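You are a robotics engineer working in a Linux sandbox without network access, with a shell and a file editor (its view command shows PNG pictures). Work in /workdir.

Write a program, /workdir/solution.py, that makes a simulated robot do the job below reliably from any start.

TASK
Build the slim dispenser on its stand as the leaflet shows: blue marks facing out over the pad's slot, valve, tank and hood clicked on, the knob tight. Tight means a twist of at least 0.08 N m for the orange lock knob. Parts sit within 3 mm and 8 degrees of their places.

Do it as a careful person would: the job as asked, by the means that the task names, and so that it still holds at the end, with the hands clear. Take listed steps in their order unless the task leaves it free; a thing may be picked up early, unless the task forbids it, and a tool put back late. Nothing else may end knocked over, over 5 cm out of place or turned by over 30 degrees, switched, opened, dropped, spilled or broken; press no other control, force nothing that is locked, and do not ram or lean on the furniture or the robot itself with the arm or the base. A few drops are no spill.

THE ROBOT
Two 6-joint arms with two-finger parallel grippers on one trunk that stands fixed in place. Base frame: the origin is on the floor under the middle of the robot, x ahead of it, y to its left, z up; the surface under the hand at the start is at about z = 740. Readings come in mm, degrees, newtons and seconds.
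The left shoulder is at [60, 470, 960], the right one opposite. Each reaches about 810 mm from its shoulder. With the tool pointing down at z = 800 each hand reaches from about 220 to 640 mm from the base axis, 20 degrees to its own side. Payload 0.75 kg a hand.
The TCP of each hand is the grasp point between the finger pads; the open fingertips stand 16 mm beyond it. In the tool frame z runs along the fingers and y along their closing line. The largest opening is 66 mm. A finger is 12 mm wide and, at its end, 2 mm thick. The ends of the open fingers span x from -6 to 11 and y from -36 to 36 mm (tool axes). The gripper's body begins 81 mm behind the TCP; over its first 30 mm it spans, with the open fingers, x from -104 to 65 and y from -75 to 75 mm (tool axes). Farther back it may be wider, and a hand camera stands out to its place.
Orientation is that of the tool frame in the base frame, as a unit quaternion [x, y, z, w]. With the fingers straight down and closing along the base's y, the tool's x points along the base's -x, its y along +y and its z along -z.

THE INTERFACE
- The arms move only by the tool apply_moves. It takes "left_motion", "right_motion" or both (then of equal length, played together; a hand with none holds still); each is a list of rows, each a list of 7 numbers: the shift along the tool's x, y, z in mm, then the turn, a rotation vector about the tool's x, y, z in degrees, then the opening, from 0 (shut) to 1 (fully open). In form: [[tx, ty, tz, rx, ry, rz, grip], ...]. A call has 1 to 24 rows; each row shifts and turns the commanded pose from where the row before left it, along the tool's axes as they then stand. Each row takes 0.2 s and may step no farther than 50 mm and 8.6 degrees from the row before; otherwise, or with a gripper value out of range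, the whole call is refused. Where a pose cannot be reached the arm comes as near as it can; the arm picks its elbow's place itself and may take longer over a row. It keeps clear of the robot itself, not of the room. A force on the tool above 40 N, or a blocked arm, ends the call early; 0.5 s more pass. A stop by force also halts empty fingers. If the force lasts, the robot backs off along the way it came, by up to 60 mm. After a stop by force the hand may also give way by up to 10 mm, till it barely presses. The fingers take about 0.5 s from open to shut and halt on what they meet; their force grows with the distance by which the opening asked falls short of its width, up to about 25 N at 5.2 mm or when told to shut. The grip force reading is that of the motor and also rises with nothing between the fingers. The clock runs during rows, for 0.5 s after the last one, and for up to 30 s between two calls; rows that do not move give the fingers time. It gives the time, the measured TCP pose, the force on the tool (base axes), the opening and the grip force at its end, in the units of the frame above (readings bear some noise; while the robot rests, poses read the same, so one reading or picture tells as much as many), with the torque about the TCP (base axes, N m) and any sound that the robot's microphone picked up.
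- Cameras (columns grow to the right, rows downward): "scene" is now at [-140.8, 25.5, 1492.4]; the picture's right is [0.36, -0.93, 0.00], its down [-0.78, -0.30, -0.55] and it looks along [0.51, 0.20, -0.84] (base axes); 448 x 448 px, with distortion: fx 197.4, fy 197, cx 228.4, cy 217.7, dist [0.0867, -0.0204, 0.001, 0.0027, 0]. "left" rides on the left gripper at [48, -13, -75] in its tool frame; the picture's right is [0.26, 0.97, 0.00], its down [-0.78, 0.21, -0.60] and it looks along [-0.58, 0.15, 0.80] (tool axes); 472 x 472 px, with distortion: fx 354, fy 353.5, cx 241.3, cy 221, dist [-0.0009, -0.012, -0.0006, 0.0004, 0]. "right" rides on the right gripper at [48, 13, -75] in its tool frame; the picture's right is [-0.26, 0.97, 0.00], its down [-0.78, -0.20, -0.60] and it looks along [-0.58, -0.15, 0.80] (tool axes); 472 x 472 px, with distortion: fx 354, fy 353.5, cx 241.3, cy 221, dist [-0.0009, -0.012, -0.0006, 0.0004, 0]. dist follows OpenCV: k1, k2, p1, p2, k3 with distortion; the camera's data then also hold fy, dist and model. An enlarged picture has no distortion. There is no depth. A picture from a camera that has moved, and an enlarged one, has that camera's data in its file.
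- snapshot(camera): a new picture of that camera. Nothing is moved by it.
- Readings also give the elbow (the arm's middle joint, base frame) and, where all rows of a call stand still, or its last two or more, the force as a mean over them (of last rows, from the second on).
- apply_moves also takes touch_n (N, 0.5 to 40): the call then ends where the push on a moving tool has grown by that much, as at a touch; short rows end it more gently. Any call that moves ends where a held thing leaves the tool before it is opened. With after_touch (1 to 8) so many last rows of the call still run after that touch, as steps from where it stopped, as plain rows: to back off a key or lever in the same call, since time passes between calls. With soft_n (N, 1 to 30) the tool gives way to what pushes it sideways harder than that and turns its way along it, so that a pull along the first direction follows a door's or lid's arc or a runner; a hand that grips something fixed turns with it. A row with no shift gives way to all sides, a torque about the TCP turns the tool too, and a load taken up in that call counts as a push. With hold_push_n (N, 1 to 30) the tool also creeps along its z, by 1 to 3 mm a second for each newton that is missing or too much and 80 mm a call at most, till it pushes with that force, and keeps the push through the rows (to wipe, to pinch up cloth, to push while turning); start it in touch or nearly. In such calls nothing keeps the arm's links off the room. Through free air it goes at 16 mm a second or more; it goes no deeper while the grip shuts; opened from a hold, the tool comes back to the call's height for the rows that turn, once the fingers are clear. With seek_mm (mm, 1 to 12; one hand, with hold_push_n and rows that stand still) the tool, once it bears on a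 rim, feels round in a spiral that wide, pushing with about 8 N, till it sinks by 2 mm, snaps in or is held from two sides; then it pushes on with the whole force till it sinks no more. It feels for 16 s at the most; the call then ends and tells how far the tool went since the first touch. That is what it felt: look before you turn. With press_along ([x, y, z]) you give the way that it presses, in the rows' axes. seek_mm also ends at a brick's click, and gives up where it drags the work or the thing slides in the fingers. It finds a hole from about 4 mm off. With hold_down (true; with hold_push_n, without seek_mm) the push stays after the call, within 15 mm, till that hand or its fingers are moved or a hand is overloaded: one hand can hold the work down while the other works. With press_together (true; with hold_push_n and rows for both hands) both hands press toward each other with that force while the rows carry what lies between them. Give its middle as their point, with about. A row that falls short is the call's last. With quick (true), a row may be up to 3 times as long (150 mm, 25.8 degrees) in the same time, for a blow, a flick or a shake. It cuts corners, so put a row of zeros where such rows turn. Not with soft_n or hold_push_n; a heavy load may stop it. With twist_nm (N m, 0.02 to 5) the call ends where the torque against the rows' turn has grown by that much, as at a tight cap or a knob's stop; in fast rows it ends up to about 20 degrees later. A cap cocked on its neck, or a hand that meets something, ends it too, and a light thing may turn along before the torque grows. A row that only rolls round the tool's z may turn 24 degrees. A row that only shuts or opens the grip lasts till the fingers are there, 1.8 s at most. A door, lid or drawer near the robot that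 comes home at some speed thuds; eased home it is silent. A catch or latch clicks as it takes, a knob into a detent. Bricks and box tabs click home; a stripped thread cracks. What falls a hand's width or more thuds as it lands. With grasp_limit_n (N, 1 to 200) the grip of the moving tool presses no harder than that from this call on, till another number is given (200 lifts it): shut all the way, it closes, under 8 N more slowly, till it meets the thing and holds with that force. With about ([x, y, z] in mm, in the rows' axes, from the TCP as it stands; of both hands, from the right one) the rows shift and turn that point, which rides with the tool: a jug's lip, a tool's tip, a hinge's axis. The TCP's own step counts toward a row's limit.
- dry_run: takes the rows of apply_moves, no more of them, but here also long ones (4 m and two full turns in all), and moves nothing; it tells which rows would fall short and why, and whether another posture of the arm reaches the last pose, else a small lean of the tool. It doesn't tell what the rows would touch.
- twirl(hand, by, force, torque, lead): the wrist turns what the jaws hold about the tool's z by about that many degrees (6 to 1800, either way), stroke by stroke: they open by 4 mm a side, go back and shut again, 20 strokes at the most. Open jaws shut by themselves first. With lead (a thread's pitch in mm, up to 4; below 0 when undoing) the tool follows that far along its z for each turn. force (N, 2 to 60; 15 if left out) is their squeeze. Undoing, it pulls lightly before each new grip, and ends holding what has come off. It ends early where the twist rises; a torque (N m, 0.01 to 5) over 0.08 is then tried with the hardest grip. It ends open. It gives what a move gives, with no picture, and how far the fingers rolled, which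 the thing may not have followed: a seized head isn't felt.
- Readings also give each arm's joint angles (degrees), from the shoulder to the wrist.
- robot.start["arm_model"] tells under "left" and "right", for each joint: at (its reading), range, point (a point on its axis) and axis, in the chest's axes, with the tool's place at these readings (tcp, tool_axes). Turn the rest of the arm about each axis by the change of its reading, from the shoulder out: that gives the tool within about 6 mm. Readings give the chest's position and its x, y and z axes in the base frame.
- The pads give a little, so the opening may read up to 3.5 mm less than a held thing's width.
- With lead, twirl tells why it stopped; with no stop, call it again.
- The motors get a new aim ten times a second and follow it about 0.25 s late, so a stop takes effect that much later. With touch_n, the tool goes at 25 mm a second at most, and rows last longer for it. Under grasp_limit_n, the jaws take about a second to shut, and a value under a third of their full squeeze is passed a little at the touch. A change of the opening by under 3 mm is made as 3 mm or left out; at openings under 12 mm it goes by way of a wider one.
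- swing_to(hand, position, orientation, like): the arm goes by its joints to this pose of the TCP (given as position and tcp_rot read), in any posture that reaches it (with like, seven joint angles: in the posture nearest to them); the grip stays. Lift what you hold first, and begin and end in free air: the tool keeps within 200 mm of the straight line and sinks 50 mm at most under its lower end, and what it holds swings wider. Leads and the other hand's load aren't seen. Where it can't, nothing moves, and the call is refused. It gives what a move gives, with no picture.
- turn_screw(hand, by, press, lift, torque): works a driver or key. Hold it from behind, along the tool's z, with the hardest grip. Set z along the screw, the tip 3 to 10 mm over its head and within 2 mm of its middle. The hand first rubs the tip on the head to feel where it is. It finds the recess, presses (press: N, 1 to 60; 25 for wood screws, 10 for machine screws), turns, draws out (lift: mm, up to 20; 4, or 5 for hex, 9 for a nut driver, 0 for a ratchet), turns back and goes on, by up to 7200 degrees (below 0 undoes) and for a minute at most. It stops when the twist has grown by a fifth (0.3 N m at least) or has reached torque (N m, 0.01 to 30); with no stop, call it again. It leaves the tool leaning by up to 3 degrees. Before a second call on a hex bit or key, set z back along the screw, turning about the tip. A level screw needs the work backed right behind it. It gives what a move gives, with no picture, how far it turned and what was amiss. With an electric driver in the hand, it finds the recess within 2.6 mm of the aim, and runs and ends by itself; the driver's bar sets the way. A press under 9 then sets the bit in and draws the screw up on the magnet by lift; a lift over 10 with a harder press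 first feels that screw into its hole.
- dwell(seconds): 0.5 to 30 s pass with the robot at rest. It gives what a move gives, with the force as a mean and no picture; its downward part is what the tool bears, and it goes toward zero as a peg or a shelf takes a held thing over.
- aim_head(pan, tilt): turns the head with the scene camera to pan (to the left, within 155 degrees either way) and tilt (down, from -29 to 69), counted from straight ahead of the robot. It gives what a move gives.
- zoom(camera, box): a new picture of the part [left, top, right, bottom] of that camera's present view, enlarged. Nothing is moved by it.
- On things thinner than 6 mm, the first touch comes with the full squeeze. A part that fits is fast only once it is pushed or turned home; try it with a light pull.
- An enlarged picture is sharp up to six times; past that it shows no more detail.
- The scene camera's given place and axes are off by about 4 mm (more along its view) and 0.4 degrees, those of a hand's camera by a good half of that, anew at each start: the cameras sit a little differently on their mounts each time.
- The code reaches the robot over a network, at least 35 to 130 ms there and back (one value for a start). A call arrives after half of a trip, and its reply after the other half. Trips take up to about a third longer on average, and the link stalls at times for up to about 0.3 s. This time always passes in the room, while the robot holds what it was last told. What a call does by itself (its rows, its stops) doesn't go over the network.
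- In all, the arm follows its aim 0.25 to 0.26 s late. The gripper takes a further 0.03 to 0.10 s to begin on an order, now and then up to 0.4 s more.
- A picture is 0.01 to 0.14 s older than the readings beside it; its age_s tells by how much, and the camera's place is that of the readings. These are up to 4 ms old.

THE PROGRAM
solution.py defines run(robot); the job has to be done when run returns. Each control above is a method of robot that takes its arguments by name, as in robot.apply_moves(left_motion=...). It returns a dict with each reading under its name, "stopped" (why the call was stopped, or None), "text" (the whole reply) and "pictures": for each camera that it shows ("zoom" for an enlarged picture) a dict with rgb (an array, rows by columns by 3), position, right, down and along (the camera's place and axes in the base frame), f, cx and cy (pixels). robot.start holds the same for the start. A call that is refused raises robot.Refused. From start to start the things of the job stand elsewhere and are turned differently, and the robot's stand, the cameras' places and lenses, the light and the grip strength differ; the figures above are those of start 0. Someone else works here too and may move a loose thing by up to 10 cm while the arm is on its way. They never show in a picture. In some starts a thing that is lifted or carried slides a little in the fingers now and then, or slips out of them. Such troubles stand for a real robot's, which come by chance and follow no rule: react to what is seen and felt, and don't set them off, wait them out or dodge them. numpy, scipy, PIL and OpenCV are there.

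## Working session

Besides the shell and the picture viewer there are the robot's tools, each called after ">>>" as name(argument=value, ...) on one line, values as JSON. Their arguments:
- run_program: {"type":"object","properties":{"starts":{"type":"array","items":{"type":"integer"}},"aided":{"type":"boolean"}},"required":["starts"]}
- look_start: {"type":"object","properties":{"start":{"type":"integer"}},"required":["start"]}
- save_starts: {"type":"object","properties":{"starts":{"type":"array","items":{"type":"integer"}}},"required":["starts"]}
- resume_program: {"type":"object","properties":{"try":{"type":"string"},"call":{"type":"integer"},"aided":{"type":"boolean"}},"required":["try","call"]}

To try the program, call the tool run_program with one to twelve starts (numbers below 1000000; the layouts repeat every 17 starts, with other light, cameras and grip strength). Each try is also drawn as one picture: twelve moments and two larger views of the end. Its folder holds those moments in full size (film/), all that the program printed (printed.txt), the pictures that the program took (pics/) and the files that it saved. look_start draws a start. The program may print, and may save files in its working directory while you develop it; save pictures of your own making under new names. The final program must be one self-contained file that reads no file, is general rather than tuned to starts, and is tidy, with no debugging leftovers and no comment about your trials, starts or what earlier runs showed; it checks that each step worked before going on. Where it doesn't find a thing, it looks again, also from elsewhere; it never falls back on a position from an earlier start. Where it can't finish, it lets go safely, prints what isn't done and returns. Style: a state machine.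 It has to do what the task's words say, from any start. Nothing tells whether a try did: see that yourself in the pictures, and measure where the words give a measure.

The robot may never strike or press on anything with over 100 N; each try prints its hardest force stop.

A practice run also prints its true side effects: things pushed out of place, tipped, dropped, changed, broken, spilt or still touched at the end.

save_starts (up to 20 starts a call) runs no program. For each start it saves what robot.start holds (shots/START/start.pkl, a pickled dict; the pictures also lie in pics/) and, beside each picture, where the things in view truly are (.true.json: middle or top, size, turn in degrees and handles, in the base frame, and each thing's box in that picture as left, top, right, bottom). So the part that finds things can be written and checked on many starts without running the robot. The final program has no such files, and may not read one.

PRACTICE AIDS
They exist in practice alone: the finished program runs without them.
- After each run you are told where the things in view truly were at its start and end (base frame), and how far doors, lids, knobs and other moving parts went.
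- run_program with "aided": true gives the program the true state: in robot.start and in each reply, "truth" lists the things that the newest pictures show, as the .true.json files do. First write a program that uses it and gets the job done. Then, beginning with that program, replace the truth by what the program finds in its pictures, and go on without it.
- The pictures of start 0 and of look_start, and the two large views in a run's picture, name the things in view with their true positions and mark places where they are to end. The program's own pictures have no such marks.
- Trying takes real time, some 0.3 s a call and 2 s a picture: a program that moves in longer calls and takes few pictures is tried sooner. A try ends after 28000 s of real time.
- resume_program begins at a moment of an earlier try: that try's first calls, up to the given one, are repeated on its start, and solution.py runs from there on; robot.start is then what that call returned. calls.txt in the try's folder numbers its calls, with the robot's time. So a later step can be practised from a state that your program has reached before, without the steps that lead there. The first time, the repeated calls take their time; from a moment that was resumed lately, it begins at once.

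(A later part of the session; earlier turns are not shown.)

```bash
cd /workdir && cat src/k_build.py
```

```text
# --------------------------------------------------------------------------- the job

SUPPORT = dict(nozzle='stand', pump='nozzle', valve='pump', tank='stand', pad='stand', strainer='tank', hood='tank', knob='hood')
RIM = dict(PASSING, tank=9, hood=6)     # how far above its seat a part meets the rim that it goes into or over
PROUD = dict(valve=1.5, tank=1.5, hood=1.5, knob=6.2)   # and how far it rests till it is clicked or screwed on
CLICKS = ('valve', 'tank', 'hood')
TOPS = dict(                            # the opening and the height at which the fingertips press on a part
    nozzle=(17, 40), pump=(19, 36), valve=(0, 19), tank=(36, 152), pad=(0, 63), strainer=(31, 37), hood=(40, 24))
BASE = np.array(list(product((-48, 33), (-28, 28), (29, 52))))          # the regions that are watched while a part goes on
TOP = np.array(list(product((-33, 33), (-28, 28), (160, 187))))
TWIST = 0.11                            # N m; what the knob needs, with a margin for the reading
PATIENCE = 10                           # setbacks with one part before giving up


class Builder:
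    """The state machine. Each state is a method that returns the next one."""

    def __init__(self, robot):
        self.world, self.refusal = World(robot), robot.Refused
        self.link, self.todo = self.world.link, list(PARTS)
        self.move = self.hand = self.part = self.shun = self.arc = self.trouble = None
        self.setbacks = self.pecks = self.presses = self.unheard = 0
        self.heights, self.twists, self.drag = [], [], None

    def run(self):
        state = self.wake
        while state:
            try:
                state = state()
            except (Setback, self.refusal) as trouble:
                self.setbacks, self.trouble = self.setbacks + 1, trouble
                state = self.recover if self.setbacks < PATIENCE + 4 else None
        print('Not fitted: %s; %s.' % (', '.join(self.todo), self.trouble) if self.todo else 'The dispenser is built.')

    # ----------------------------------------------------------------------- finding and choosing

    def wake(self):
        for hand in self.world.hands:
            self.world.gauge(hand)
        return self.survey

    def survey(self):
        world = self.world
        for hand in world.hands:
            world.park(hand)
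        if not self.todo or self.setbacks >= PATIENCE:
            return None
        world.search(world.panorama(), self.todo, self.part if self.part and self.part.name == self.todo[0] else None)
        return self.plan if world.things[self.todo[0]].found else self.scout

    def scout(self):
        """Looks for the next part with the hands' cameras, on its seat and from over several places of the bench."""
        world = self.world
        due = world.things[self.todo[0]]
        places = [(x, y, TABLE) for x, y in ((350, -170), (330, 50), (350, 270), (520, 200), (520, -110))]
        for place in [apply(world.stand.pose @ due.kind.seat, due.shape.middle)] * world.stand.found + places:
            hand = world.hands[int(place[1] < 0)]
            T = vantage(world, hand, np.array([place]), leans=(-15, 0, 15, 30), distances=(330, 400))
            if T is not None:
                world.travel(hand, T)
                hand.drift()
                world.search(hand.lens.view(), [name for name in self.todo if not world.things[name].found], due)
                world.park(hand)
            if due.found:
                return self.plan
        raise Setback('the %s is nowhere to be seen' % due.name)

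    def plan(self):
        """Chooses the next move: of the next part, or else of a later one that is in its way."""
        world = self.world
        part = self.part = world.things[self.todo[0]]
        if self.mounted() and (self.presses < 4 or part.kind in (HOOD, KNOB)):      # pulling these would undo the stack
            return self.wind if part.kind is KNOB and not self.tight() else self.press
        self.shun, self.pecks, self.presses, self.heights, self.twists = None, 0, 0, [], []
        self.move = Planner(world, part, self.setbacks).first_move()
        for other in sorted(self.near(part, 120), key=lambda thing: np.linalg.norm(thing.middle - part.middle)):
            if self.move is None and other.name in self.todo and Planner(world, part, without=[other]).first_move():
                self.shun = part.middle
                self.move = Planner(world, other, self.setbacks, shun=self.shun).first_move()
        if self.move is None:
            raise Setback('no hand can take the %s' % part.name)
        self.hand, self.part = self.move.hand, self.move.part
        return self.approach

    def near(self, part, reach):
        return [thing for thing in self.world.known([part]) if thing.name not in ('leaflet', 'neighbour')
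                and np.linalg.norm(thing.middle - part.middle) < reach + thing.shape.radius]

    # ----------------------------------------------------------------------- picking up

    def gripping(self):
        """The tool's pose for the planned grip, as the part lies now."""
        return self.part.pose @ self.move.grip.pose

    def confirm(self, others=()):
        """Measures the part with the hand that is about to take it."""
        part = self.part
        part.found = bool(self.world.look(self.hand.lens, [part, *others], part.corners))
        if not part.found or max(gap(part.pose, self.move.start)) > 30:
            raise Setback('the %s is not where it was' % part.name)

    def approach(self):
        self.hand.arm.set_opening(self.move.grip.opening)
        self.world.travel(self.hand, backed(self.gripping(), STANDOFF))
        self.part.loosen(lying_cover(2.0, 2.0), self.part.middle)
        self.confirm(self.near(self.part, 50))
        return self.grasp

    def grasp(self):
        hand, part = self.hand, self.part
        hand.glide(backed(self.gripping(), 35))
        for back in (14, 3):
            self.confirm()
            hand.steer(backed(self.gripping(), back))
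        self.confirm()
        for _ in range(3):
            hand.creep(self.gripping())
            if np.linalg.norm(hand.miss(self.gripping())) < 1.2:
                break
        hand.arm.touching = True
        hand.arm.set_opening(0, grasp_limit_n=200)
        if abs(hand.width - self.move.grip.width + 1.3) > 3:
            raise Setback('the fingers missed the %s' % part.name)
        hand.drift()
        hand.held, hand.held_width = part, hand.width
        part.hang_on(hand.tool)
        self.inspect()
        return self.lift

    def inspect(self):
        """Measures how the part sits in the fingers."""
        hand, part = self.hand, self.part
        for mm, degrees in ((1.0, 2.0), (4.0, 8.0)):
            part.loosen(spread(mm, degrees), apply(hand.pose, TIP))
            if self.world.look(hand.lens, [part]):
                return
        raise Setback('the %s does not show in the fingers' % part.name)

    def lift(self):
        self.hand.glide(raised(self.hand.pose, LIFT), 7)
        self.hand.arm.touching = False
        self.inspect()
        return self.carry

    # ----------------------------------------------------------------------- putting in place

    def support(self):
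        return self.world.things[SUPPORT[self.part.name]]

    def seat(self):
        """Where the part belongs, going by the thing that it goes on."""
        return self.support().pose @ inv(self.support().kind.seat) @ self.part.kind.seat

    def offset(self):
        """How far the part is to the side of its seat and above it, in mm, and how far it is turned from it."""
        error, turns = inv(self.seat()) @ self.part.pose, self.part.kind.turns
        turned = min(gap(error, spin(z=a))[1] for a in turns) if turns else angle(error[:3, 2], UP)
        return np.hypot(error[0, 3], error[1, 3]), error[2, 3], turned

    def mounted(self):
        aside, height, turned = self.offset()
        return aside < 3 and turned < 7 and abs(height) < PROUD.get(self.part.name, 2) + 2.5

    def placing(self, height=0.0):
        """The tool's pose that holds the part so high over its goal. After misses, the aim circles round the seat."""
        under = self.support() if self.move.seats else self.world.stand
        dither = turn(UP * 137 * self.pecks)[0] * np.clip(0.25 * (self.pecks - 2), 0, 0.9)
        return pose(dither + UP * height) @ under.pose @ inv(under.kind.seat) @ self.move.goal @ inv(self.part.local)

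    def foot(self):
        return self.part.local[:3, 3]

    def miss(self, height=0.0):
        """From so high over its goal to where the foot of the part is."""
        return self.hand.miss(self.placing(height), self.foot())

    def carry(self):
        world, hand, part = self.world, self.hand, self.part
        move = Planner(world, part, shun=world.stand.middle if self.setbacks >= PATIENCE else self.shun).first_move()
        if move is None:
            raise Setback('there is no place for the %s' % part.name)
        self.move = move
        world.travel(hand, self.placing(PASSING[part.name] + 30 if move.seats else LIFT))
        self.inspect()
        if not move.seats:
            return self.set_down
        joint = apply(self.seat(), part.shape.points[::3] * (1, 1, 0) + UP * (RIM[part.name] + 2))
        self.watch()
        T = vantage(world, world.other(hand), joint, unit(joint.mean(0) - hand.camera.pose[:3, 3]), [part])
        if T is not None:
            world.travel(world.other(hand), T)
        return self.align

    def watch(self):
        """Measures the part against what it goes on, with each camera that has them in sight; tells if any saw it.
        Where a camera misses a held part, the arms are not where they seem, and it looks again with more doubt."""
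        world, part = self.world, self.part
        site = np.r_[part.corners, apply(world.stand.pose, BASE if part.kind.seat[2, 3] < 100 else TOP)]
        things = list(dict.fromkeys([part, self.support(), world.stand] + [world.things['tank']] * (part.kind is PAD)))
        seen = []
        for hand in world.hands:
            if hand.lens.covers(part.corners) and gap(hand.camera.pose, part.pose)[0] < 450:
                seen.append(world.look(hand.lens, things, site))
                if seen[-1] is False and self.hand.held is part:
                    self.hand.tool.loosen(spread(5.0, 1.0), part.middle)
                    seen.append(world.look(hand.lens, things, site))
        return any(seen)

    def align(self):
        """Brings the part down to just over the rim, in line with it. The hood has next to no play."""
        hand, name = self.hand, self.part.name
        rim = RIM[name]
        for height in sorted({PASSING[name] + 17, rim + 17, rim + 10}, reverse=True):
            if height < self.miss()[2] + 2:
                self.watch()
                hand.steer(self.placing(height), self.foot())
        for _ in range(3):
            self.watch()
            error = twist_between(hand.pose, self.placing())[3:]
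            if np.linalg.norm(error) < 1.5 and (name != 'hood' or abs(error[2]) < 0.4):
                break
            hand.glide(self.placing(rim + 8), 6)
        hand.creep(self.placing(rim + 4), self.foot())
        self.watch()
        for _ in range(4):
            miss = self.miss(rim)
            if np.hypot(miss[0], miss[1]) < 0.7:
                break
            hand.creep(self.placing(rim + max(miss[2] - 0.5, 2)), self.foot())
        return self.insert

    def set_down(self):
        self.hand.glide(self.placing(12), 6)
        self.hand.descend(self.placing(), self.foot())
        return self.release

    def insert(self):
        """Lowers the part onto its seat. Where it lands on the rim instead, it is lifted off for another go."""
        hand, name = self.hand, self.part.name
        before, proud = self.miss()[2], PROUD.get(name, 0)
        hand.descend(self.placing(proud), self.foot(), RIM[name] - proud)
        hand.bear((1 if name == 'knob' else 4,))
        self.support().loosen(spread(0.3, 0.1), self.support().middle)
        self.inspect()
        self.watch()
        _, height, turned = self.offset()
        if height < proud + 1.8 and turned < 4:
            return self.click if name in CLICKS else self.release
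        hand.bear((0,))
        if height < min(before - 1.5, RIM[name] - 1.5):
            return self.insert
        hand.creep(self.placing(max(RIM[name] + 5, height + 4)), self.foot())
        hand.arm.touching = False
        self.pecks += 1
        if self.pecks % 8 == 0:
            raise Setback('the %s does not go in' % name)
        return self.align

    def click(self):
        self.hand.bear((10, 16, 22), self.latched)
        self.hand.bear((1,))
        return self.release

    def release(self):
        hand, part = self.hand, self.part
        hand.held = None
        part.hang_on(self.world.stand)
        hand.arm.set_opening(hand.held_width + 14)
        hand.withdraw()
        if not self.move.seats:
            part.loosen(spread(1.5, 2.0), part.middle)
        return self.verify if self.move.seats else self.survey

    # ----------------------------------------------------------------------- making fast

    def latched(self):
        """Whether as many catches were heard to hold as there should be by now."""
        wanted = sum(name not in self.todo[1:] for name in CLICKS)
        return self.link.snaps - self.link.pops + self.unheard >= wanted

    def reach_top(self, thing, height, opening):
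        """Brings the handiest hand near to the top of a part that sits in its place."""
        world, point = self.world, apply(thing.pose, UP * height)
        hand, self.arc = widest_arc(world, thing, point, opening)
        self.hand = hand
        world.park(world.other(hand))
        hand.arm.set_opening(opening)
        world.travel(hand, backed(pose(point) @ self.arc[len(self.arc) // 2], 45))
        self.review()

    def review(self):
        """Measures the part anew where it sits."""
        for thing, doubt in ((self.support(), spread(0.5, 0.2)), (self.part, spread(1.5, 1.5))):
            if thing is not self.world.stand:
                thing.loosen(doubt, thing.middle)
        self.part.found = self.watch()
        if not self.part.found or not self.mounted():
            raise Setback('the %s is not on its seat' % self.part.name)

    def press(self):
        """Presses the part home with the fingertips, and all that lies under it. The catches do not take under a
        push on the knob, so the fingertips go on the hood to both sides of it."""
        thing = self.support() if self.part.kind is KNOB else self.part
        opening, height = TOPS[thing.name]
        self.presses += 1
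        self.reach_top(thing, height, opening)
        hand, T = self.hand, self.arc[len(self.arc) // 2]
        edge = TIP + (5 * (T[2, 0] < -0.1), 0, 0)

        def touching(above):
            return pose(apply(thing.pose, UP * height) + UP * above - apply(T, edge)) @ T

        hand.glide(touching(10), 8)
        self.watch()
        hand.creep(touching(4), edge)
        hand.descend(touching(0), edge)
        if thing.name in CLICKS:
            hand.bear((6, 11, 16, 21, 26)[:3 + self.presses], self.latched)
        else:
            hand.bear((8,))
        hand.bear((3,))
        hand.glide(raised(hand.pose, 15), 15)
        hand.withdraw()
        return self.verify

    def around(self, i, sunk=0.0):
        """A pose of the arc round the knob. Leaning fingers reach a little past its axis, so as not to slide off."""
        ahead = self.arc[i][:3, 2] * (1, 1, 0)
        return pose(apply(self.part.pose, UP * (4 + 3 * np.linalg.norm(ahead) - sunk)) + 5 * ahead) @ self.arc[i]

    def stroke(self, stops, grip):
        """Turns the knob along the arc with a grip of so many N. Gives the mean of the twists read at the stops after
        the first, or None where the fingers lost hold."""
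        hand, first, twists = self.hand, stops[0], []
        here = min(range(len(self.arc)), key=lambda i: gap(self.arc[i], hand.pose)[1])
        hand.circle([self.around(i) for i in [*range(here, first, -1), first]])
        self.review()
        for _ in range(2):
            if np.linalg.norm(hand.miss(self.around(first))) > 0.6:
                hand.creep(self.around(first))
        hand.arm.touching = True
        if grip:
            hand.arm.set_opening(0, grasp_limit_n=grip)
        for start, end in zip(stops, stops[1:]):
            if hand.arm.follow([hand.as_read(self.around(i, (i - first) / (stops[-1] - first))) for i in range(start + 1, end + 1)]):
                hand.arm.set_opening(42)
                hand.withdraw()
                return None
            twists.append(hand.twist_about(self.part.middle))
        hand.arm.set_opening(42)
        hand.arm.touching = False
        return np.mean(twists)

    def tight(self):
        return sum(twist > TWIST for twist in self.twists) >= 2

    def wind(self):
        """Brings the open fingers round the knob."""
        self.reach_top(self.part, 6, 42)
        self.hand.glide(self.around(len(self.arc) // 2), 8)
        self.drag = None
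        return self.run_down

    def run_down(self):
        """Runs the knob down its thread, with a grip so light that it hardly rocks the stack."""
        if sum(height < 0.8 for height in self.heights) >= 3 or len(self.heights) * len(self.arc) > 640:
            return self.tighten
        held = self.stroke((0, len(self.arc) - 1), 1.5) is not None
        self.heights.append(self.offset()[1])
        return self.run_down if held else self.wind

    def tighten(self):
        """Turns the knob on in short, firm strokes, which slip when it is tight. The twist on it is what the arm
        reads beyond its own drag, as felt with open fingers."""
        stops = np.unique(np.clip(len(self.arc) // 2 + np.array([-5, 0, 2, 4]), 0, len(self.arc) - 1))
        if self.drag is None:
            self.drag = self.stroke(stops, 0)
            return self.wind if self.drag is None else self.tighten
        if len(self.twists) > 60:
            raise Setback('the knob does not get tight')
        twist = self.stroke(stops, min(9 + 1.5 * sum(twist > TWIST / 2 for twist in self.twists), 18))
        self.twists.append(0.0 if twist is None else twist - self.drag)
        if twist is None:
            return self.wind
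        if not self.tight():
            return self.tighten
        self.hand.withdraw()
        return self.verify

    def verify(self):
        """Goes on to the next part only when this one is seen to be home and heard to be fast."""
        part = self.part
        self.review()
        if part.kind is KNOB and not self.tight():
            return self.wind
        height, fast = self.offset()[1], self.latched() or part.name not in PROUD
        if self.presses < 4 and not (fast and (height < 1.3 or part.kind is KNOB or self.presses > 1)):
            return self.press
        if height > 2.5 or not (fast or self.setbacks > 2):
            raise Setback('the %s does not go home' % part.name)
        if part.name in PROUD:
            self.unheard = sum(name not in self.todo[1:] for name in CLICKS) - self.link.snaps + self.link.pops
        part.put(self.world.stand.pose @ part.kind.seat, spread(0.4, 0.3), self.world.stand)
        self.todo.remove(part.name)
        self.setbacks = self.presses = 0
        return self.survey

    # ----------------------------------------------------------------------- setbacks

    def recover(self):
        """Carries on with a part that is still in the fingers; else backs the hands off and looks at everything anew."""
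        world = self.world
        for hand in world.hands:
            if hand.held and hand.width < hand.held_width - 2.5:
                hand.held.found, hand.held = False, None
            if hand.held:
                world.park(world.other(hand))
                return self.lift
            if hand.arm.touching or world.clearance(hand, hand.q, hand.width) < 10:
                hand.arm.set_opening(hand.width + 14)
                hand.withdraw()
        return self.survey


def run(robot):
    Builder(robot).run()
```

```bash
cd /workdir && cat src/h_world.py src/g_hand.py
```

```text
# --------------------------------------------------------------------------- the bench as the robot knows it

SEEN = 0.45                             # a fit with this score confirms a thing where it was expected
FAINT = ('nozzle', 'tank', 'hood', 'rack', 'holder')    # things with clearer edges than these have to score higher
FOUND = 0.55                            # and with this one a thing that was searched for
TRUNK = Solid((200, 700), 0, 835, (-50, 0))


class World:
    def __init__(self, robot):
        self.link, self.belief = Link(robot), Belief()
        self.hands = [Hand(self.link, self.belief, side) for side in ('left', 'right')]
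        kinds = dict(FIXTURES, **PARTS, neighbour=NEIGHBOUR)
        self.things = {name: Thing(self.belief, name, kind) for name, kind in kinds.items()}
        self.stand = self.things['stand']
        self.head = self.outline = None

    def other(self, hand):
        return self.hands[hand is self.hands[0]]

    def known(self, without=()):
        return [thing for thing in self.things.values() if thing.found and thing not in without]

    def blockers(self, lens_frame, without=()):
        return [(thing.shape, thing.pose) for thing in self.known(without)] + [
            blocker for hand in self.hands for blocker in hand.blockers(lens_frame is hand.camera)]

    # ----------------------------------------------------------------------- looking

    def match(self, view, frame, shape, blockers, doubt):
        """The best fit of a shape near to where its frame is believed to be. It counts in its favour that much of
        the shape shows, and against it that it lies far off."""
        T, middle = frame.pose, apply(frame.pose, shape.middle)
        cover = 2 * self.belief.between(frame, view.frame, middle)[1] + doubt
        reach, depth = 3 * np.sqrt(np.linalg.eigvalsh(cover[:3, :3])[-1]), np.linalg.norm(middle - view.eye)
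        fits = [Fit(view, shape, T, cover, T, blockers, (12, 8, 6, 4, 2, 2))]
        for _, ray in slide(view, shape, T, reach, blockers, 3):
            start = pose(view.eye + ray * depth - middle) @ T
            if np.linalg.norm(np.cross(ray, apply(fits[0].pose, shape.middle) - view.eye)) * view.f / depth > 3:
                fits.append(Fit(view, shape, start, cover, T, blockers, (9, 6, 4, 3, 2, 2)))

        def evidence(fit):
            step = change(shape, T, fit.pose)
            return (fit.likeness - 0.3) * np.sqrt(fit.share_seen + 0.01) - 0.004 * step @ np.linalg.solve(cover, step)

        return max(fits, key=evidence)

    def observe(self, view, thing):
        """Measures a thing in a view. True where it shows, False where it is missing, None where one can't tell."""
        blockers = self.blockers(view.frame, [thing])
        trace = Trace(view, thing.shape, thing.pose, blockers)
        if trace.share_seen < 0.15 or len(trace.points) < 15:
            return None
        fit = self.match(view, thing, thing.shape, blockers, spread(0.5, 0.5))
        if fit.likeness < SEEN + 0.11 * (thing.name not in FAINT) or fit.share_seen < 0.12:
            return False if trace.share_seen > 0.5 else None
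        self.belief.absorb(thing, view, thing.shape, fit)
        self.check_mark(view, thing, blockers)
        return True

    def check_mark(self, view, thing, blockers):
        """Turns the idea of a thing round where its blue mark proves to be on the other side."""
        blue = []
        for T in (thing.pose, thing.pose @ spin(z=180)) if thing.name in MARKS else ():
            points = apply(T, MARKS[thing.name])
            uv = view.project(points)[0]
            seen = view.within(uv) & ~blocked(view.eye, points, blockers) & (unit(points[0] - view.eye) @ T[:3, 0] > 0.12)
            blue.append(agreement(view.colours(uv[seen]), 'blue', 1.0).mean() if seen.sum() > 4 else np.nan)
        if blue and (blue[0] < 0.1 or blue[1] > 0.6):
            thing.put(thing.pose @ spin(z=180), spread(2.0, 2.0), thing.parent)

    def look(self, lens, things, focus=None):
        """Takes a picture of the things, or of the points in focus, and measures them in it, the best seen first."""
        for hand in self.hands:
            hand.drift()
        doubt = max(np.linalg.eigvalsh(self.belief.between(t, lens.frame, t.middle)[1][:3, :3])[-1] for t in things)
        view = lens.view(np.concatenate([t.corners for t in things]) if focus is None else focus, 4 + 2.5 * np.sqrt(doubt))
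        shown = {t: len(Trace(view, t.shape, t.pose, self.blockers(view.frame, [t]), 8.0).points) for t in things}
        seen = {thing: self.observe(view, thing) for thing in sorted(things, key=shown.get, reverse=True)}
        return seen[things[0]]

    def gauge(self, hand):
        """Finds how the hand's camera sits, from where the fingers show in it."""
        for width in (24, 60):
            hand.arm.set_opening(width)
            shape = finger_shape(hand.width)
            view = hand.lens.view(apply(hand.pose, shape.points[shape.points[:, 2] > -22]), 8)
            fit = self.match(view, hand.tool, shape, (), spread(0.5, 0.5))
            if fit.likeness > SEEN:
                self.belief.absorb(hand.tool, view, shape, fit)

    # ----------------------------------------------------------------------- finding things

    def panorama(self, pan=6):
        """A sharp picture of the whole bench from the head."""
        if self.head is None:
            self.link.call('aim_head', pan=pan, tilt=48)
            picture = self.link.snapshot('scene')
            frame = Frame(self.belief, camera_of(picture), None, np.diag([3, 3, 6, 0.35, 0.35, 0.35]) ** 2)
            self.head = Lens(self.link, 'scene', picture, frame)
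        side = self.head.size // 5 + 1
        corners = [np.array([u, v]) * side + self.head.size // 2 for v in (-1, 0) for u in (-1.5, -0.5, 0.5)]
        return View(joined([self.link.zoom('scene', [*c, *(c + side)]) for c in corners]), self.head.frame)

    def inset(self, places):
        """How far places lie inside this work place's part of the bench."""
        along = np.roll(self.outline, -1, axis=0) - self.outline
        inward = along[:, ::-1] * (-1, 1) / np.linalg.norm(along, axis=1)[:, None]
        inward *= np.sign(np.einsum('ij,ij->i', self.outline.mean(0) - self.outline, inward))[:, None]
        inside = (places[..., :2] @ inward.T - np.einsum('ij,ij->i', self.outline, inward)).min(-1)
        if not self.stand.found:
            return np.minimum(inside, 900 - np.hypot(places[..., 0], places[..., 1]))
        return np.minimum(inside, ((330, 440) - apply(inv(self.stand.pose), places)[..., :2]).min(-1))

    def vacant(self, place):
        return min(self.inset(place), self.spare(place)) > 0

    def adopt(self, view, thing, fit, shape=None):
        """Starts a thing anew from a fit that a search gave."""
        if fit is None or merit(fit) < FOUND:
            return False
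        thing.put(fit.pose, lying_cover(20.0, 15.0))
        self.belief.absorb(thing, view, shape or thing.shape, fit)
        self.check_mark(view, thing, self.blockers(view.frame, [thing]))
        return True

    def seek(self, view, thing, kind=None):
        """Searches a view for a thing on the table, in its usual rest first."""
        kind, blockers = kind or thing.kind, self.blockers(view.frame, [thing])
        fits = hunt(view, kind, kind.rests[:kind.usual], self.vacant, blockers)[:1]
        if not fits or merit(fits[0]) < 0.7:
            fits += hunt(view, kind, kind.rests[kind.usual:], self.vacant, blockers)[:1]
        return self.adopt(view, thing, max(fits, key=merit, default=None), kind.shape)

    def seek_fixtures(self, view):
        if not self.stand.found:
            self.outline = table_outline(view)
            if not self.seek(view, self.stand):
                return
            self.things['neighbour'].put(self.stand.pose, spread(0, 0), self.stand)
        leaflet = self.things['leaflet']
        if not leaflet.found:
            starts = [self.stand.pose @ shift(200) @ spin(z=yaw) for yaw in range(-15, 16, 5)]
            fit = best_placed(view, leaflet.shape, starts, 130, self.blockers(view.frame), (20, 12, 7, 4, 2))
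            if fit and fit.score > 0.3:
                leaflet.put(fit.pose, spread(0, 0), self.stand)
        for name, stored in STORED.items():
            fixture = self.things[name]
            if not fixture.found and self.seek(view, fixture, loaded(name)):
                for part, T in stored.items():
                    self.things[part].put(fixture.pose @ T, spread(0.5, 1.0), fixture)

    def seek_on_seat(self, view, part):
        part.put(self.stand.pose @ part.kind.seat, spread(2.5, 2.0), self.stand)
        fit = self.match(view, part, part.shape, self.blockers(view.frame, [part]), spread(0.5, 0.5))
        part.found = merit(fit) > FOUND
        if part.found:
            self.belief.absorb(part, view, part.shape, fit)
        return part.found

    def search(self, view, names, due=None):
        """Checks these parts in a view and searches it for those that are not where they were. The one that is due
        may also be on its seat."""
        self.seek_fixtures(view)
        parts = sorted((self.things[name] for name in names), key=lambda part: -part.shape.radius)
        for part in parts:
            part.found = part.found and self.observe(view, part) is not False
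        for part in parts:
            if self.stand.found and not part.found and not (part is due and self.seek_on_seat(view, part)):
                self.seek(view, part)

    # ----------------------------------------------------------------------- keeping clear

    def spare(self, points, without=(), needs=0.0):
        """The room that each point has to spare from the things on the bench, counted up to 50 mm."""
        flat = points.reshape(-1, 3)
        least = np.full(len(flat), 50.0) + needs
        for thing in self.known(without):
            near = np.nonzero(np.linalg.norm(flat - thing.middle, axis=1) < thing.shape.radius + least + 5)[0]
            for solid in thing.kind.solids if len(near) else ():
                least[near] = np.minimum(least[near], solid.distance(thing.pose, flat[near]))
        return (least - needs).reshape(points.shape[:-1])

    def clearance(self, hand, q, width, without=(), load=None, other_at=None):
        """Room to spare round an arm in a posture, with a load given as its kind and its pose in the tool's frame."""
        T = hand.at(q)
        points, needs = gripper_points(width)
        centres, radii = hand.spheres(q)
        points, needs = np.r_[apply(T, points), centres[5:12]], np.r_[needs, radii[5:12]]
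        if load:
            points, needs = np.r_[points, apply(T @ load[1], load[0].surface)], np.r_[needs, np.zeros(len(load[0].surface))]
        spare = min(self.spare(points, without, needs).min(), (points[:, 2] - needs).min() - TABLE)
        other = self.other(hand)
        far_centres, far_radii = other.spheres(other.q if other_at is None else other_at)
        apart = (np.linalg.norm(centres[:, None] - far_centres, axis=2) - radii[:, None] - far_radii).min() - 15
        base = apply(T, gripper_points(width)[0]) - hand.chain.shoulder
        own = np.hypot(np.hypot(base[:, 0], base[:, 1]), np.maximum(base[:, 2], 0)).min() - 125
        return min(spare, apart, own, (TRUNK.distance(np.eye(4), points) - needs).min())

    def route(self, hand, goal):
        """Postures that lead to the goal with room to spare, by the shortest of the ways tried."""
        start, held = hand.q, hand.held
        without, load = [held], held and (held.kind, held.local)
        ends = [(hand.at(q)[:3, 3], self.clearance(hand, q, hand.width, without, load)) for q in (start, goal)]

        def passable(a, b):
            shares = np.linspace(0, 1, 2 * len(hand.arm.sweep(a, b, 50.0)) + 1)[1:]
            for share in sorted(shares, key=lambda s: s * 7 % 1):
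                q = a + share * (b - a)
                wanted = min([18.0] + [spare - 1.5 + 0.15 * np.linalg.norm(hand.at(q)[:3, 3] - at) for at, spare in ends])
                if self.clearance(hand, q, hand.width, without, load) < wanted:
                    return False
            return True

        def over(q):
            T = hand.at(q)
            inward = unit((hand.chain.shoulder - T[:3, 3]) * (1, 1, 0))
            lifted = [hand.posture(pose(inward * back + UP * up) @ T) for up in (40, 90, 150, 230, 300) for back in (0, 0.4 * up, up)]
            return [q] + [p for p in lifted if p is not None]

        def length(postures):
            return sum(np.abs((b - a) * (1, 1.5, 1, 0.2, 0.3, 0.1)).sum() for a, b in zip(postures, postures[1:]))

        ways = [[start, a, *via, b, goal] for a in over(start) for b in over(goal) for via in ([], [hand.home])]
        legs = {}
        for way in sorted(ways, key=length):
            pairs = [(a, b) for a, b in zip(way, way[1:]) if a is not b]
            for a, b in sorted(pairs, key=lambda pair: (legs.get((id(pair[0]), id(pair[1])), True), length(pair))):
                if (id(a), id(b)) not in legs:
                    legs[id(a), id(b)] = passable(a, b)
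                if not legs[id(a), id(b)]:
                    break
            else:
                return [b for _, b in pairs]
        raise Setback('no clear way for the %s arm' % hand.side)

    def travel(self, hand, T):
        goal = hand.posture(T)
        if goal is None:
            raise Setback('a pose lies out of reach')
        hand.swing(self.route(hand, goal))

    def park(self, hand):
        if np.abs(hand.q - hand.home).max() > 8:
            hand.swing(self.route(hand, hand.home))


# --------------------------------------------------------------------------- a hand with its camera

FLEX = spread(1.8, 0.6)                 # what the joints' offsets leave unexplained
BODY_SHAPE = Shape([moved(block(*solid.half[:2], -solid.half[2], solid.half[2], 'dark'), solid.placed) for solid in BODY])
LIMB_SHAPE = Shape([block(35, 35, -20, 325, 'dark')])


class Hand:
    """One arm in terms of where its tool truly is."""

    def __init__(self, link, belief, side):
        self.link, self.side, self.arm = link, side, Arm(link, side)
        self.chain = self.arm.chain
        self.joints = Joints(belief, self.arm)
        self.tool = Frame(belief, np.eye(4), self.joints, FLEX)
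        picture = link.robot.start['pictures'][side]
        self.camera = Frame(belief, inv(self.arm.read) @ camera_of(picture), self.tool, spread(2.4, 0.25))
        self.lens = Lens(link, side, picture, self.camera)
        self.low, self.high = (self.chain.limits + (5, -5)).T
        self.low[[2, 4]] = 20, 14
        self.held, self.held_width, self.drifted_at = None, 0.0, self.arm.read
        self.home = self.chain.solve(leaning(self.chain.shoulder + (230, 0, 75), 0, 0))

    @property
    def pose(self):
        return self.tool.pose

    @property
    def q(self):
        return self.arm.q + self.joints.offsets

    @property
    def width(self):
        return round(self.arm.width, 1)

    def posture(self, T):
        """True joint angles for a true pose, or None where the arm cannot take it."""
        q = self.chain.solve(T @ inv(self.tool.local))
        return q if self.allows(q) else None

    def allows(self, q):
        return ((self.low < q - self.joints.offsets) & (q - self.joints.offsets < self.high)).all(-1)

    def strain(self, T):
        """How awkward one pose or many are for the arm, from 0 to infinity."""
        q = self.chain.solve(T @ inv(self.tool.local))
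        near = np.maximum(self.low + (10, 15, 50, 70, 25, 25) - q, q - self.high + (10, 10, 25, 70, 12, 25))
        return np.where(self.allows(q), (np.maximum(near / (10, 10, 20, 40, 15, 20), 0) ** 2).sum(-1), np.inf)

    def at(self, q):
        return self.chain.tool(q) @ self.tool.local

    def skeleton(self, q):
        """Shoulder, elbow and wrist."""
        moves = self.chain.links(q)
        return np.array([apply(moves[i], self.chain.points[i]) for i in (1, 2, 4)])

    def spheres(self, q):
        """Centres and radii of balls that enclose the arm and its gripper."""
        shoulder, elbow, wrist = self.skeleton(q)
        gripper = apply(self.at(q), [(0, 40, -100), (0, -40, -100), (-65, 0, -120), (35, 0, -100), (0, 0, -45), (0, 0, -5)])
        centres = np.r_[np.linspace(shoulder, elbow, 6), np.linspace(elbow, wrist, 7)[1:], gripper]
        return centres, np.r_[np.full(12, 45.0), 52, 52, 58, 48, 55, 38]

    def blockers(self, own_view):
        fingers = [(finger_shape(self.width), self.pose)]
        if own_view:
            return fingers
        joints = self.skeleton(self.q)
        limbs = [(LIMB_SHAPE, pose(a, align(UP, b - a))) for a, b in zip(joints, joints[1:])]
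        return fingers + [(BODY_SHAPE, self.pose)] + limbs

    def drift(self):
        """Lets go of what was known about the flex, by as much as the arm has moved."""
        mm, degrees = gap(self.drifted_at, self.arm.read)
        if mm + degrees > 0.3:
            kept = np.exp(-(mm / 200 + degrees / 40) ** 2 / 2 - 0.002 - mm / 3000)
            self.tool.fade(kept)
            self.tool.belief.cover[self.tool.slot, self.tool.slot] += (1 - kept ** 2) * FLEX
            self.tool.local, self.drifted_at = blend(np.eye(4), self.tool.local, kept), self.arm.read

    def as_read(self, T):
        q = self.chain.solve(T @ inv(self.tool.local))
        if np.isnan(q).any():
            raise Setback('a pose lies out of reach')
        return q - self.joints.offsets

    def checked(self, trouble):
        if self.held and self.arm.width < self.held_width - 2.5:
            raise Setback('the %s slipped out' % self.held.name)
        if trouble:
            raise Setback('the %s arm was stopped: %s' % (self.side, trouble))

    def glide(self, T, mm=12.0):
        """A straight move."""
        self.checked(self.arm.follow([self.as_read(P) for P in line(self.pose, T, mm, mm / 3)]))

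    def circle(self, poses):
        self.checked(self.arm.follow([self.as_read(T) for T in poses]))

    def creep(self, T, point=TIP, mm=4.0):
        """A short move that brings a point of the tool to where the pose has it."""
        self.checked(self.arm.creep(point, -self.miss(T, point), mm))

    def steer(self, T, point=TIP):
        """Creeps to a pose, or glides where the tool also has to turn."""
        if gap(self.pose, T)[1] > 1.2:
            self.glide(T, 6)
        else:
            self.creep(T, point)

    def descend(self, T, point, rim=0.0):
        """Lets a point of the tool down to where a pose has it, or till it gets no further. The steps are short round
        the height of the rim; below that the tool is guided, and only large errors to the side are steered against."""
        self.arm.touching, owed, step = True, 0.0, 0.0
        for _ in range(24):
            miss = self.miss(T, point)
            if miss[2] < -1.5 or owed > (2 if miss[2] < rim + 1 else step + 1):
                break
            step, aside = np.clip(abs(miss[2] - rim) - 1.5, 1.5, np.clip(miss[2] + 1, 1.5, 5)), miss * (1, 1, 0)
            if miss[2] < rim - 1:
                aside *= max(1 - 1.3 / max(np.linalg.norm(aside), 0.1), 0)
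            self.creep(pose(-aside - UP * step) @ self.pose, point)
            owed = max(0.8 * owed + step - (miss[2] - self.miss(T, point)[2]) - 0.15 * step, 0)

    def bear(self, forces, enough=lambda: False):
        """Pushes down with one force after the other, as long as the tool stays on what it bears on."""
        start = self.pose
        for force in forces:
            self.checked(self.arm.push(-UP * force))
            if enough() or gap(start, self.pose)[0] > 9:
                break

    def withdraw(self):
        """Backs the tool off along its z, as far as the arm allows."""
        ends = [backed(self.pose, mm) for mm in (60, 45, 30, 15)]
        self.glide(next((T for T in ends if self.posture(T) is not None), self.pose))
        self.arm.touching = False

    def miss(self, T, point=TIP):
        """From where a pose has a point of the tool to where it is."""
        return apply(self.pose, point) - apply(T, point)

    def twist_about(self, point):
        """The torque on the tool about the upright through a point, in N m."""
        return self.arm.reading('moment')[2] + np.cross(self.pose[:3, 3] - point, self.arm.force)[2] / 1000

    def swing(self, route):
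        """A move through the postures of a route."""
        stops = [self.arm.q] + [q - self.joints.offsets for q in route]
        self.checked(self.arm.follow([q for a, b in zip(stops, stops[1:]) for q in self.arm.sweep(a, b, 22.0 if self.held else 35.0)]))


class Lens:
    """Takes enlarged pictures of given places."""

    def __init__(self, link, name, picture, frame):
        self.link, self.name, self.frame = link, name, frame
        self.f, self.centre, self.size = picture['f'], np.array([picture['cx'], picture['cy']]), len(picture['rgb'])

    def pixels(self, points):
        local = apply(inv(self.frame.pose), points)
        return self.centre + self.f * local[..., :2] / np.maximum(local[..., 2:], 1.0)

    def covers(self, points):
        return (np.abs(self.pixels(points) - self.size / 2) < self.size / 2).all(-1).mean() > 0.2

    def view(self, points=None, margin=0.0):
        """A picture of the points with so many mm round them; of everything where none are given."""
        low, high = np.zeros(2), np.full(2, self.size)
        if points is not None:
            uv = self.pixels(points)
            extra = self.f * margin / np.linalg.norm(points - self.frame.pose[:3, 3], axis=1).min()
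            low, high = np.clip(uv.min(0) - extra, 0, self.size), np.clip(uv.max(0) + extra, 0, self.size)
        half = max((high - low).max(), self.size / 6) / 2
        middle = np.clip((low + high) / 2, half, self.size - half)
        return View(self.link.zoom(self.name, [*(middle - half), *(middle + half)]), self.frame)
```

```bash
cd /workdir && cat src/b_things.py src/e_arm.py
```

```text
# --------------------------------------------------------------------------- the things of the job

TABLE = 740.0


class Kind:
    """What a thing looks like and the room it takes. `turns` lists the turns about z that leave it the same
    (None: all of them) and `tilts` the ways it can come to lie: the first `usual` ones are the likeliest, and it may
    be put down in those that `steady` numbers. `seat` is its place in the stand's frame."""

    def __init__(self, skins, solids, turns=(0,), tilts=((0, 0),), usual=1, steady=(), main=None, seat=np.eye(4)):
        self.skins, self.shape, self.solids, self.turns, self.seat = skins, Shape(skins), solids, turns, seat
        self.usual, self.main = usual, main or skins[0][1]
        self.rests = [self.resting(tilt) for tilt in tilts]
        self.steady = [self.rests[i] for i in steady]
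        self.surface = np.concatenate([solid.surface(8.0) for solid in solids])

    def resting(self, tilt):
        """Its pose over the point beneath its middle, when it lies on a level top with that tilt."""
        T = spin(*tilt)
        return shift(*-apply(T, self.shape.middle)[:2], -apply(T, self.shape.points)[:, 2].min()) @ T


def dot(radius, z, paint, at=(0, 0)):
    return lathe([(radius, z + 0.05), (0, z + 0.05)], paint, at, 16)


def on_front(skin, x, z):
    """Moves a flat mark onto the face that looks along -x."""
    return moved(skin, shift(x - 0.05, 0, z) @ spin(y=-90))


STAND = Kind(
    [prism([(55, 50, 0), (55, 50, 3.8), (0, 0, 3.8)], 'steel', (5, 0)),
     prism([(10.3, 21.6, 3.8), (10.3, 21.6, 30)], 'steel', (22.5, 0)),
     block(40.4, 28, 30, 36, 'dark', (-7.6, 0)),
     prism([(29.7, 24.75, 36), (29.7, 24.75, 42), (27.7, 22.75, 45), (26.55, 21.6, 45), (26.55, 21.6, 36)], 'dark'),
     lathe([(12, 36), (12, 50), (7.5, 50), (6, 48.4), (6, 30)], 'dark'),
     prism([(6.5, 21.6, 36), (6.5, 21.6, 52), (5, 20.1, 52), (3.4, 19.4, 40.8), (3.4, 19.4, 36)], 'dark', (-41.6, 0))]
    + [dot(4, 3.8, 'steel', (5 + x, y)) for x in (-45, 45) for y in (-40, 40)],
    [Solid((55, 50), 0, 4, (5, 0)), Solid((11, 22), 4, 30, (22.5, 0)), Solid((40.5, 28), 30, 36, (-7.5, 0)),
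     Solid((30, 25), 36, 45), Solid(12, 36, 50), Solid((6.5, 21.6), 36, 52, (-41.6, 0))], main='dark')

RACK = Kind(
    [block(25, 75, 0, 34, 'brown'), dot(3.8, 34.3, 'steel', (18, -68)), dot(3.8, 34.3, 'steel', (-18, 68))]
    + [dot(6.2, 34, 'dark', (0, y)) for y in (-50, 0, 50)],
    [Solid((25, 75), 0, 34)], turns=(0, 180))

HOLDER = Kind(
    [block(20, 35, 0, 4, 'brown'), block(11.5, 27, 4, 20.6, 'brown')],
    [Solid((20, 35), 0, 4), Solid((11.5, 27), 0, 21)], turns=(0, 180))

PANEL = shift(-21.5, 0, 134.5) @ spin(y=-60)
LEAFLET = Kind(
    [moved(prism([(150, 210, 0), (0, 0, 0)], 'white'), PANEL)],
    [Solid((151, 210), -5, 0, placed=PANEL), Solid((97, 210), 0, 4)])

NOZZLE = Kind(
    [lathe([(0, 0), (2, 0), (5.15, 5.6), (5.15, 29), (12, 29), (12, 40), (7.4, 40), (5.9, 38.6), (5.9, 31.8), (0, 31.8)], 'white')],
    [Solid(5.2, 0, 29), Solid(12, 29, 40)], turns=None, tilts=((0, 0), (0, 73.7), (0, 180)), steady=(1,), seat=shift(z=22))

PUMP = Kind(
    [lathe([(0, 0), (3.6, 0), (5.15, 2), (5.15, 8), (14.1, 8), (14.1, 24), (13.5, 24), (13.5, 36), (7.4, 36), (5.9, 34.6),
            (5.9, 27.5), (0, 27.5)], 'blue')],
    [Solid(5.2, 0, 8), Solid(14, 8, 36)], turns=None, tilts=((0, 0), (0, 90), (0, 180)), steady=(1,), seat=shift(z=54))

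VALVE = Kind(
    [lathe([(0, 0), (3.6, 0), (5.15, 2), (5.15, 8), (11, 8), (11, 18), (10, 19), (0, 19)], 'red'), dot(3.9, 19, 'dark')],
    [Solid(5.2, 0, 8), Solid(11, 8, 19)], turns=None, tilts=((0, 0), (0, 47), (0, 90), (0, 180)), steady=(1,), seat=shift(z=82.3))

TANK = Kind(
    [prism([(33, 28, 66), (33, 28, 142), (29.5, 24.4, 142), (29.5, 24.4, 148), (0, 0, 148)], 'white'),
     prism([(0, 0, 63), (29.9, 24.9, 63), (29.9, 24.9, 0), (33, 28, 0), (33, 28, 66)], 'dark'),
     lathe([(21.1, 148), (21.1, 152.1), (17.9, 152.1), (16.5, 150.7), (16.5, 148.1)], 'white'),
     on_front(prism([(71, 15.5, 0), (0, 0, 0)], 'blue'), -33, 71)],
    [Solid((33, 28), 63, 142), Solid((29.5, 24.5), 142, 148), Solid(21, 148, 152)]
    + [Solid((1.5, 28), 0, 63, (x, 0)) for x in (-31.5, 31.5)] + [Solid((33, 1.5), 0, 63, (0, y)) for y in (-26.5, 26.5)],
    tilts=((90, 0), (-90, 0), (0, 0), (0, 90), (0, -90), (0, 180)), usual=2, steady=(0, 1, 2), seat=shift(z=36))

PAD = Kind(
    [pillow(6.9, 23, 17, 63, 3.1, 'grey'), block(2.8, 18.5, 0, 17, 'grey'), on_front(dot(12.1, 0, 'blue'), -6.9, 46.3)],
    [Solid((7, 23), 17, 63), Solid((3, 18.5), 0, 17)], tilts=((0, 90), (0, -90), (90, 0), (-90, 0), (0, 180)), steady=(0, 1), seat=shift(-41.6, 0, 36))

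STRAINER = Kind(
    [lathe([(0, 0), (13, 0), (15.1, 2), (15.1, 26.2), (20.3, 26.2), (20.3, 37), (12.9, 37), (12.9, 3), (0, 3)], 'yellow')],
    [Solid(15.1, 0, 26), Solid(20.4, 26, 37)], turns=None, tilts=((0, 0), (0, 78), (0, 180)), steady=(0, 1), seat=shift(z=160.6))

HOOD = Kind(
    [prism([(0, 0, 21), (30, 25, 21), (30, 25, 0), (32.95, 27.9, 0), (32.95, 27.9, 24), (0, 0, 24)], 'dark'),
     lathe([(3.05, 24), (3.05, 32.7), (2, 34), (0, 34)], 'steel', sides=16)],
    [Solid((33, 28), 0, 24), Solid(3, 24, 34)], turns=(0, 180), tilts=((0, 0), (159, 0), (0, 162), (90, 0), (0, 90)), steady=(0, 4), seat=shift(z=178))

KNOB = Kind(
    [lathe([(0, 11), (3.6, 11), (3.6, 0), (13.3, 0), (13.3, 12.4), (11.8, 14), (0, 14)], 'orange')],
    [Solid(13.3, 0, 14)], turns=None, tilts=((0, 0), (0, 90), (0, 180)), steady=(0, 1), seat=shift(z=203))

MARKS = dict(                           # points on the blue marks, which look along -x
    tank=np.array([(-33, y, z) for y in (-13, 13) for z in range(10, 140, 15)]),
    pad=np.array([(-7, y, 46 + z) for y in (-6, 0, 6) for z in (-6, 0, 6)]))
PARTS = dict(nozzle=NOZZLE, pump=PUMP, valve=VALVE, tank=TANK, pad=PAD, strainer=STRAINER, hood=HOOD, knob=KNOB)
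FIXTURES = dict(stand=STAND, rack=RACK, holder=HOLDER, leaflet=LEAFLET)
STORED = dict(rack=dict(pump=shift(0, 0, 26), valve=shift(0, -50, 26)), holder=dict(pad=shift(z=4)))

NEIGHBOUR = Kind(                       # the next work place along the bench, in the stand's frame
    [moved(LEAFLET.skins[0], shift(219, 650)), block(20, 20, 0, 66, 'blue', (-20, 480)), block(70, 60, 0, 135, 'steel', (10, 650))],
    [Solid((151, 230), -60, 5, placed=shift(219, 650) @ PANEL), Solid(22, 0, 66, (-20, 480)), Solid((110, 65), 0, 140, (-10, 650))])


def loaded(fixture):
    """A fixture together with the parts that it holds at first."""
    skins = [moved(skin, T) for name, T in STORED[fixture].items() for skin in PARTS[name].skins]
    return Kind(FIXTURES[fixture].skins + skins, FIXTURES[fixture].solids)

# --------------------------------------------------------------------------- the gripper

WIDEST = 66.0
TIP = np.array([2.9, 0.0, 16.3])        # between the fingertips, in the tool's frame
BODY = [Solid((32, 75), -125, -81), Solid((52, 26), -160, -81, (-52, 0)), Solid((33, 28), -125, -70, (33, 0)),
        Solid((36, 40), -230, -125)]


def finger_ring(width, back):
    """Corners of one finger's cross-section, so many mm behind its tip."""
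    inner, outer = width / 2 - 0.08 + 0.102 * min(back, 62), width / 2 + 1.7 + 0.441 * min(back, 55)
    low, high = -2.1 - 0.36 * min(back, 75), 7.9 + 0.197 * back if back <= 55 else 30
    return [(x, y, TIP[2] - back) for x, y in ((high, outer), (low, outer), (low, inner), (high, inner))]


@lru_cache(16)
def finger_shape(width):
    """Both fingers with their cut-outs; only the edges near the tips are fit for measuring."""
    rings = np.array([finger_ring(width, back) for back in (90, 64, 55, 42, 0, 0)])
    rings[-1] += 0.999 * (rings[-1].mean(0) - rings[-1])
    notch = np.array([(x, width / 2 - 0.13 + 0.102 * back, TIP[2] - back) for x, back in ((5.6, 37.7), (1.75, 17.7), (-5.4, 37.7))])
    notch = np.array([notch, notch + 0.999 * (notch.mean(0) - notch)])
    shape = Shape([(skin, 'dark') for one in (rings, notch) for skin in (one, (one * (1, -1, 1))[:, ::-1])])
    shape.usable &= shape.ends[:, :, 2].max(1) > -10
    return shape


@lru_cache(16)
def gripper_points(width):
    """Points all over the gripper, with the room that each of them needs."""
    rings = np.array([finger_ring(width, back) for back in (0, 4, 9, 15, 22, 30, 38, 46, 55, 64, 76)])
    finger = np.r_[rings, (rings + np.roll(rings, 1, axis=1)) / 2].reshape(-1, 3)
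    points = np.concatenate([finger, finger * (1, -1, 1)] + [solid.surface(18.0) for solid in BODY])
    return points, np.minimum(0.5 + 0.1 * (TIP[2] - points[:, 2]), 9.0)


def leaning(tip, azimuth, lean):
    """Tool pose with the fingertips at a point; it leans from straight down toward the azimuth, camera underneath."""
    return pose(tip, turn([0, 0, azimuth]) @ turn([0, -lean, 0]) @ np.diag([-1.0, 1.0, -1.0])) @ pose(-TIP)


def backed(T, mm):
    return T @ shift(z=-mm)


def raised(T, mm):
    return shift(z=mm) @ T
# --------------------------------------------------------------------------- moving an arm

STIFFNESS = np.array([1.5, 3.8, 3.2, 0.5, 1.0, 0.3])        # N m per degree
JITTER = np.diag([0.45, 0.45, 0.45, 0.2, 0.2, 0.2]) ** 2    # the error that each move brings anew


class Setback(Exception):
    """A step did not work out; the state machine decides how to go on."""


def nudged(T, twist):
    return pose(T[:3, 3] + twist[:3], turn(twist[3:]) @ T[:3, :3])


def twist_between(A, B):
    return np.r_[B[:3, 3] - A[:3, 3], turn_of(B @ inv(A))]


def line(A, B, mm=35.0, degrees=7.0):
    far, turned = gap(A, B)
    n = int(max(1, np.ceil(far / mm), np.ceil(turned / degrees)))
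    return [blend(A, B, (i + 1) / n) for i in range(n)]


class Link:
    """The robot with its newest reading. A catch snaps as it takes and pops as it lets go; both are counted."""

    def __init__(self, robot):
        self.robot, self.reading, self.snaps, self.pops = robot, robot.start, 0, 0

    def call(self, control, **arguments):
        self.reading = getattr(self.robot, control)(**arguments)
        for row in self.reading['text'].split('\n'):
            if row.startswith('heard'):
                self.snaps, self.pops = self.snaps + row.count('snap'), self.pops + row.count('pop')
        return self.reading

    def snapshot(self, camera):
        return self.robot.snapshot(camera=camera)['pictures'][camera]

    def zoom(self, camera, box):
        return self.robot.zoom(camera=camera, box=[int(round(v)) for v in box])['pictures']['zoom']


class Arm:
    """Moves one arm in terms of its readings. Each joint trails its aim by a steady sag and by the slack of its
    friction, on the side that it last came from; both are learnt as it goes, while the tool touches nothing."""

    def __init__(self, link, side):
        self.link, self.side = link, side
        self.chain = Chain(link.robot.start['arm_model'][side], chest_of(link.robot.start))
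        self.aim, self.solved = self.read, (None, None)
        self.sag, self.scale, self.ways = np.zeros(6), np.ones(6), np.zeros(6)
        self.cover = np.diag(np.r_[np.full(6, 0.4), np.full(6, 0.2)] ** 2)
        self.grip, self.touching = min(self.width / WIDEST, 1.0), False

    def reading(self, name):
        return np.array(self.link.reading[self.side + '_' + name], float)

    @property
    def read(self):
        return tool_of(self.link.reading, self.side)

    @property
    def width(self):
        return float(self.reading('grip_width'))

    @property
    def force(self):
        return self.reading('wrist_force')

    @property
    def q(self):
        if self.solved[0] is not self.link.reading:
            q = self.chain.solve(self.read)
            self.solved = self.link.reading, self.reading('joint angles')[TURNING] if np.isnan(q).any() else q
        return self.solved[1]

    def friction(self, q):
        """Degrees by which each moving joint usually trails its aim; the shoulder's share grows with its load."""
        wrist = apply(self.chain.tool(q), self.chain.wrist) - self.chain.shoulder
        return np.array([0.26, 0.1 + 0.0015 * np.hypot(wrist[0], wrist[1]), 0.42, 0.15, 0.1, 0.15])

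    def lead(self, q, ways):
        return self.sag + self.scale * self.friction(q) * ways

    def aim_for(self, q, lead):
        return nudged(self.chain.tool(q), self.chain.jacobian(q) @ lead)

    def learn(self, moved):
        J = self.chain.jacobian(self.q)
        slopes = np.c_[J, J * self.friction(self.q) * self.ways]
        self.cover += np.diag(np.r_[np.full(6, min(0.035 + 0.012 * moved, 0.4)), np.full(6, 0.01)] ** 2)
        gain = self.cover @ slopes.T @ np.linalg.inv(slopes @ self.cover @ slopes.T + JITTER)
        step = gain @ (twist_between(self.read, self.aim) - J @ self.lead(self.q, self.ways))
        self.sag, self.scale = self.sag + step[:6], np.clip(self.scale + step[6:], 0.5, 1.8)
        self.cover -= gain @ slopes @ self.cover

    def send(self, aims, **options):
        """Plays the poses as rows. Returns why the robot ended early, or None."""
        poses = []
        for T in aims:
            poses += line(poses[-1] if poses else self.aim, T, 49.0, 8.5)
        for first in range(0, len(poses), 24):
            rows = []
            for T in poses[first:first + 24]:
                step = inv(self.aim) @ T
                rows.append([*map(float, step[:3, 3]), *map(float, turn_of(step)), float(self.grip)])
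                self.aim = T
            reply = self.link.call('apply_moves', **{self.side + '_motion': rows}, **options)
            trouble = reply['stopped'] or next((l for l in reply['text'].split('\n') if 'out of reach' in l), None)
            if trouble:
                self.aim, self.sag, self.ways = self.read, np.zeros(6), np.zeros(6)
                self.cover[:6, :6] += np.eye(6) * 0.5 ** 2
                return trouble
        return None

    def follow(self, postures, **options):
        """Takes the joints through the postures."""
        start = last = self.q
        aims = []
        for q in postures:
            self.ways = np.where(np.abs(q - last) > 0.005, np.sign(q - last), self.ways)
            aims.append(self.aim_for(q, self.lead(q, self.ways)))
            last = q
        trouble = self.send(aims, **options)
        if not trouble and not self.touching:
            self.learn(np.abs(self.q - start)[:3].sum() + 0.2 * np.abs(self.q - start)[3:].sum())
        return trouble

    def creep(self, point, step, mm):
        """Moves a point of the tool by a small step. The aim is only shifted, as that is far more exact than turning
        it; the shift is the one that works out best once each joint has taken up its slack."""
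        J, band = self.chain.jacobian(self.q), self.scale * self.friction(self.q)
        effect = (lever(self.read[:3, :3] @ point) @ J)[:3] * np.array([[1], [1], [0.4]])
        doubt = (0.12 * band) ** 2 * (effect ** 2).sum(0)
        grid = np.array(list(product(np.linspace(-1, 1, 13), repeat=3)))
        best = step
        for reach in (24, 8, 2.5, 0.8, 0.2):
            shifts = best + reach * grid
            taut = self.ways + shifts @ np.linalg.inv(J)[:, :3].T / band
            ways = np.clip(taut, -1, 1)
            miss = ((taut - ways) * band) @ effect.T - step * (1, 1, 0.4)
            chosen = np.argmin((miss ** 2).sum(1) + (ways - self.ways) ** 2 @ doubt + 1e-3 * (shifts ** 2).sum(1))
            best = shifts[chosen]
        self.ways = ways[chosen]
        rows = int(np.linalg.norm(step) / mm) + 1
        return self.send([pose(best * (i + 1) / rows) @ self.aim for i in range(rows)])

    def push(self, force, rows=4):
        """Builds up a force (N, base frame) where the tool is, by giving each joint the deflection that it takes."""
        torque = np.degrees(self.chain.jacobian(self.q)[:3].T @ force) / 1000
        self.ways, self.touching = np.clip(torque / (0.3 * STIFFNESS * self.friction(self.q)), -1, 1), True
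        aim = self.aim_for(self.q, self.lead(self.q, self.ways) + torque / STIFFNESS)
        return self.send([blend(self.aim, aim, (i + 1) / rows) for i in range(rows)])

    def sweep(self, q_from, q_to, mm=35.0):
        """Postures along the straight way in joint space, a row apart."""
        probe = [self.chain.tool(q_from + s * (q_to - q_from)) for s in np.linspace(0, 1, 9)]
        steps = np.array([gap(a, b) for a, b in zip(probe, probe[1:])]).max(0) * 8
        n = int(max(1, np.ceil(steps[0] / mm), np.ceil(steps[1] / 7.0)))
        return list(np.linspace(q_from, q_to, n + 1)[1:])

    def set_opening(self, mm, **options):
        self.grip = float(np.clip(mm / WIDEST, 0, 1))
        return self.send([self.aim], **options)
```

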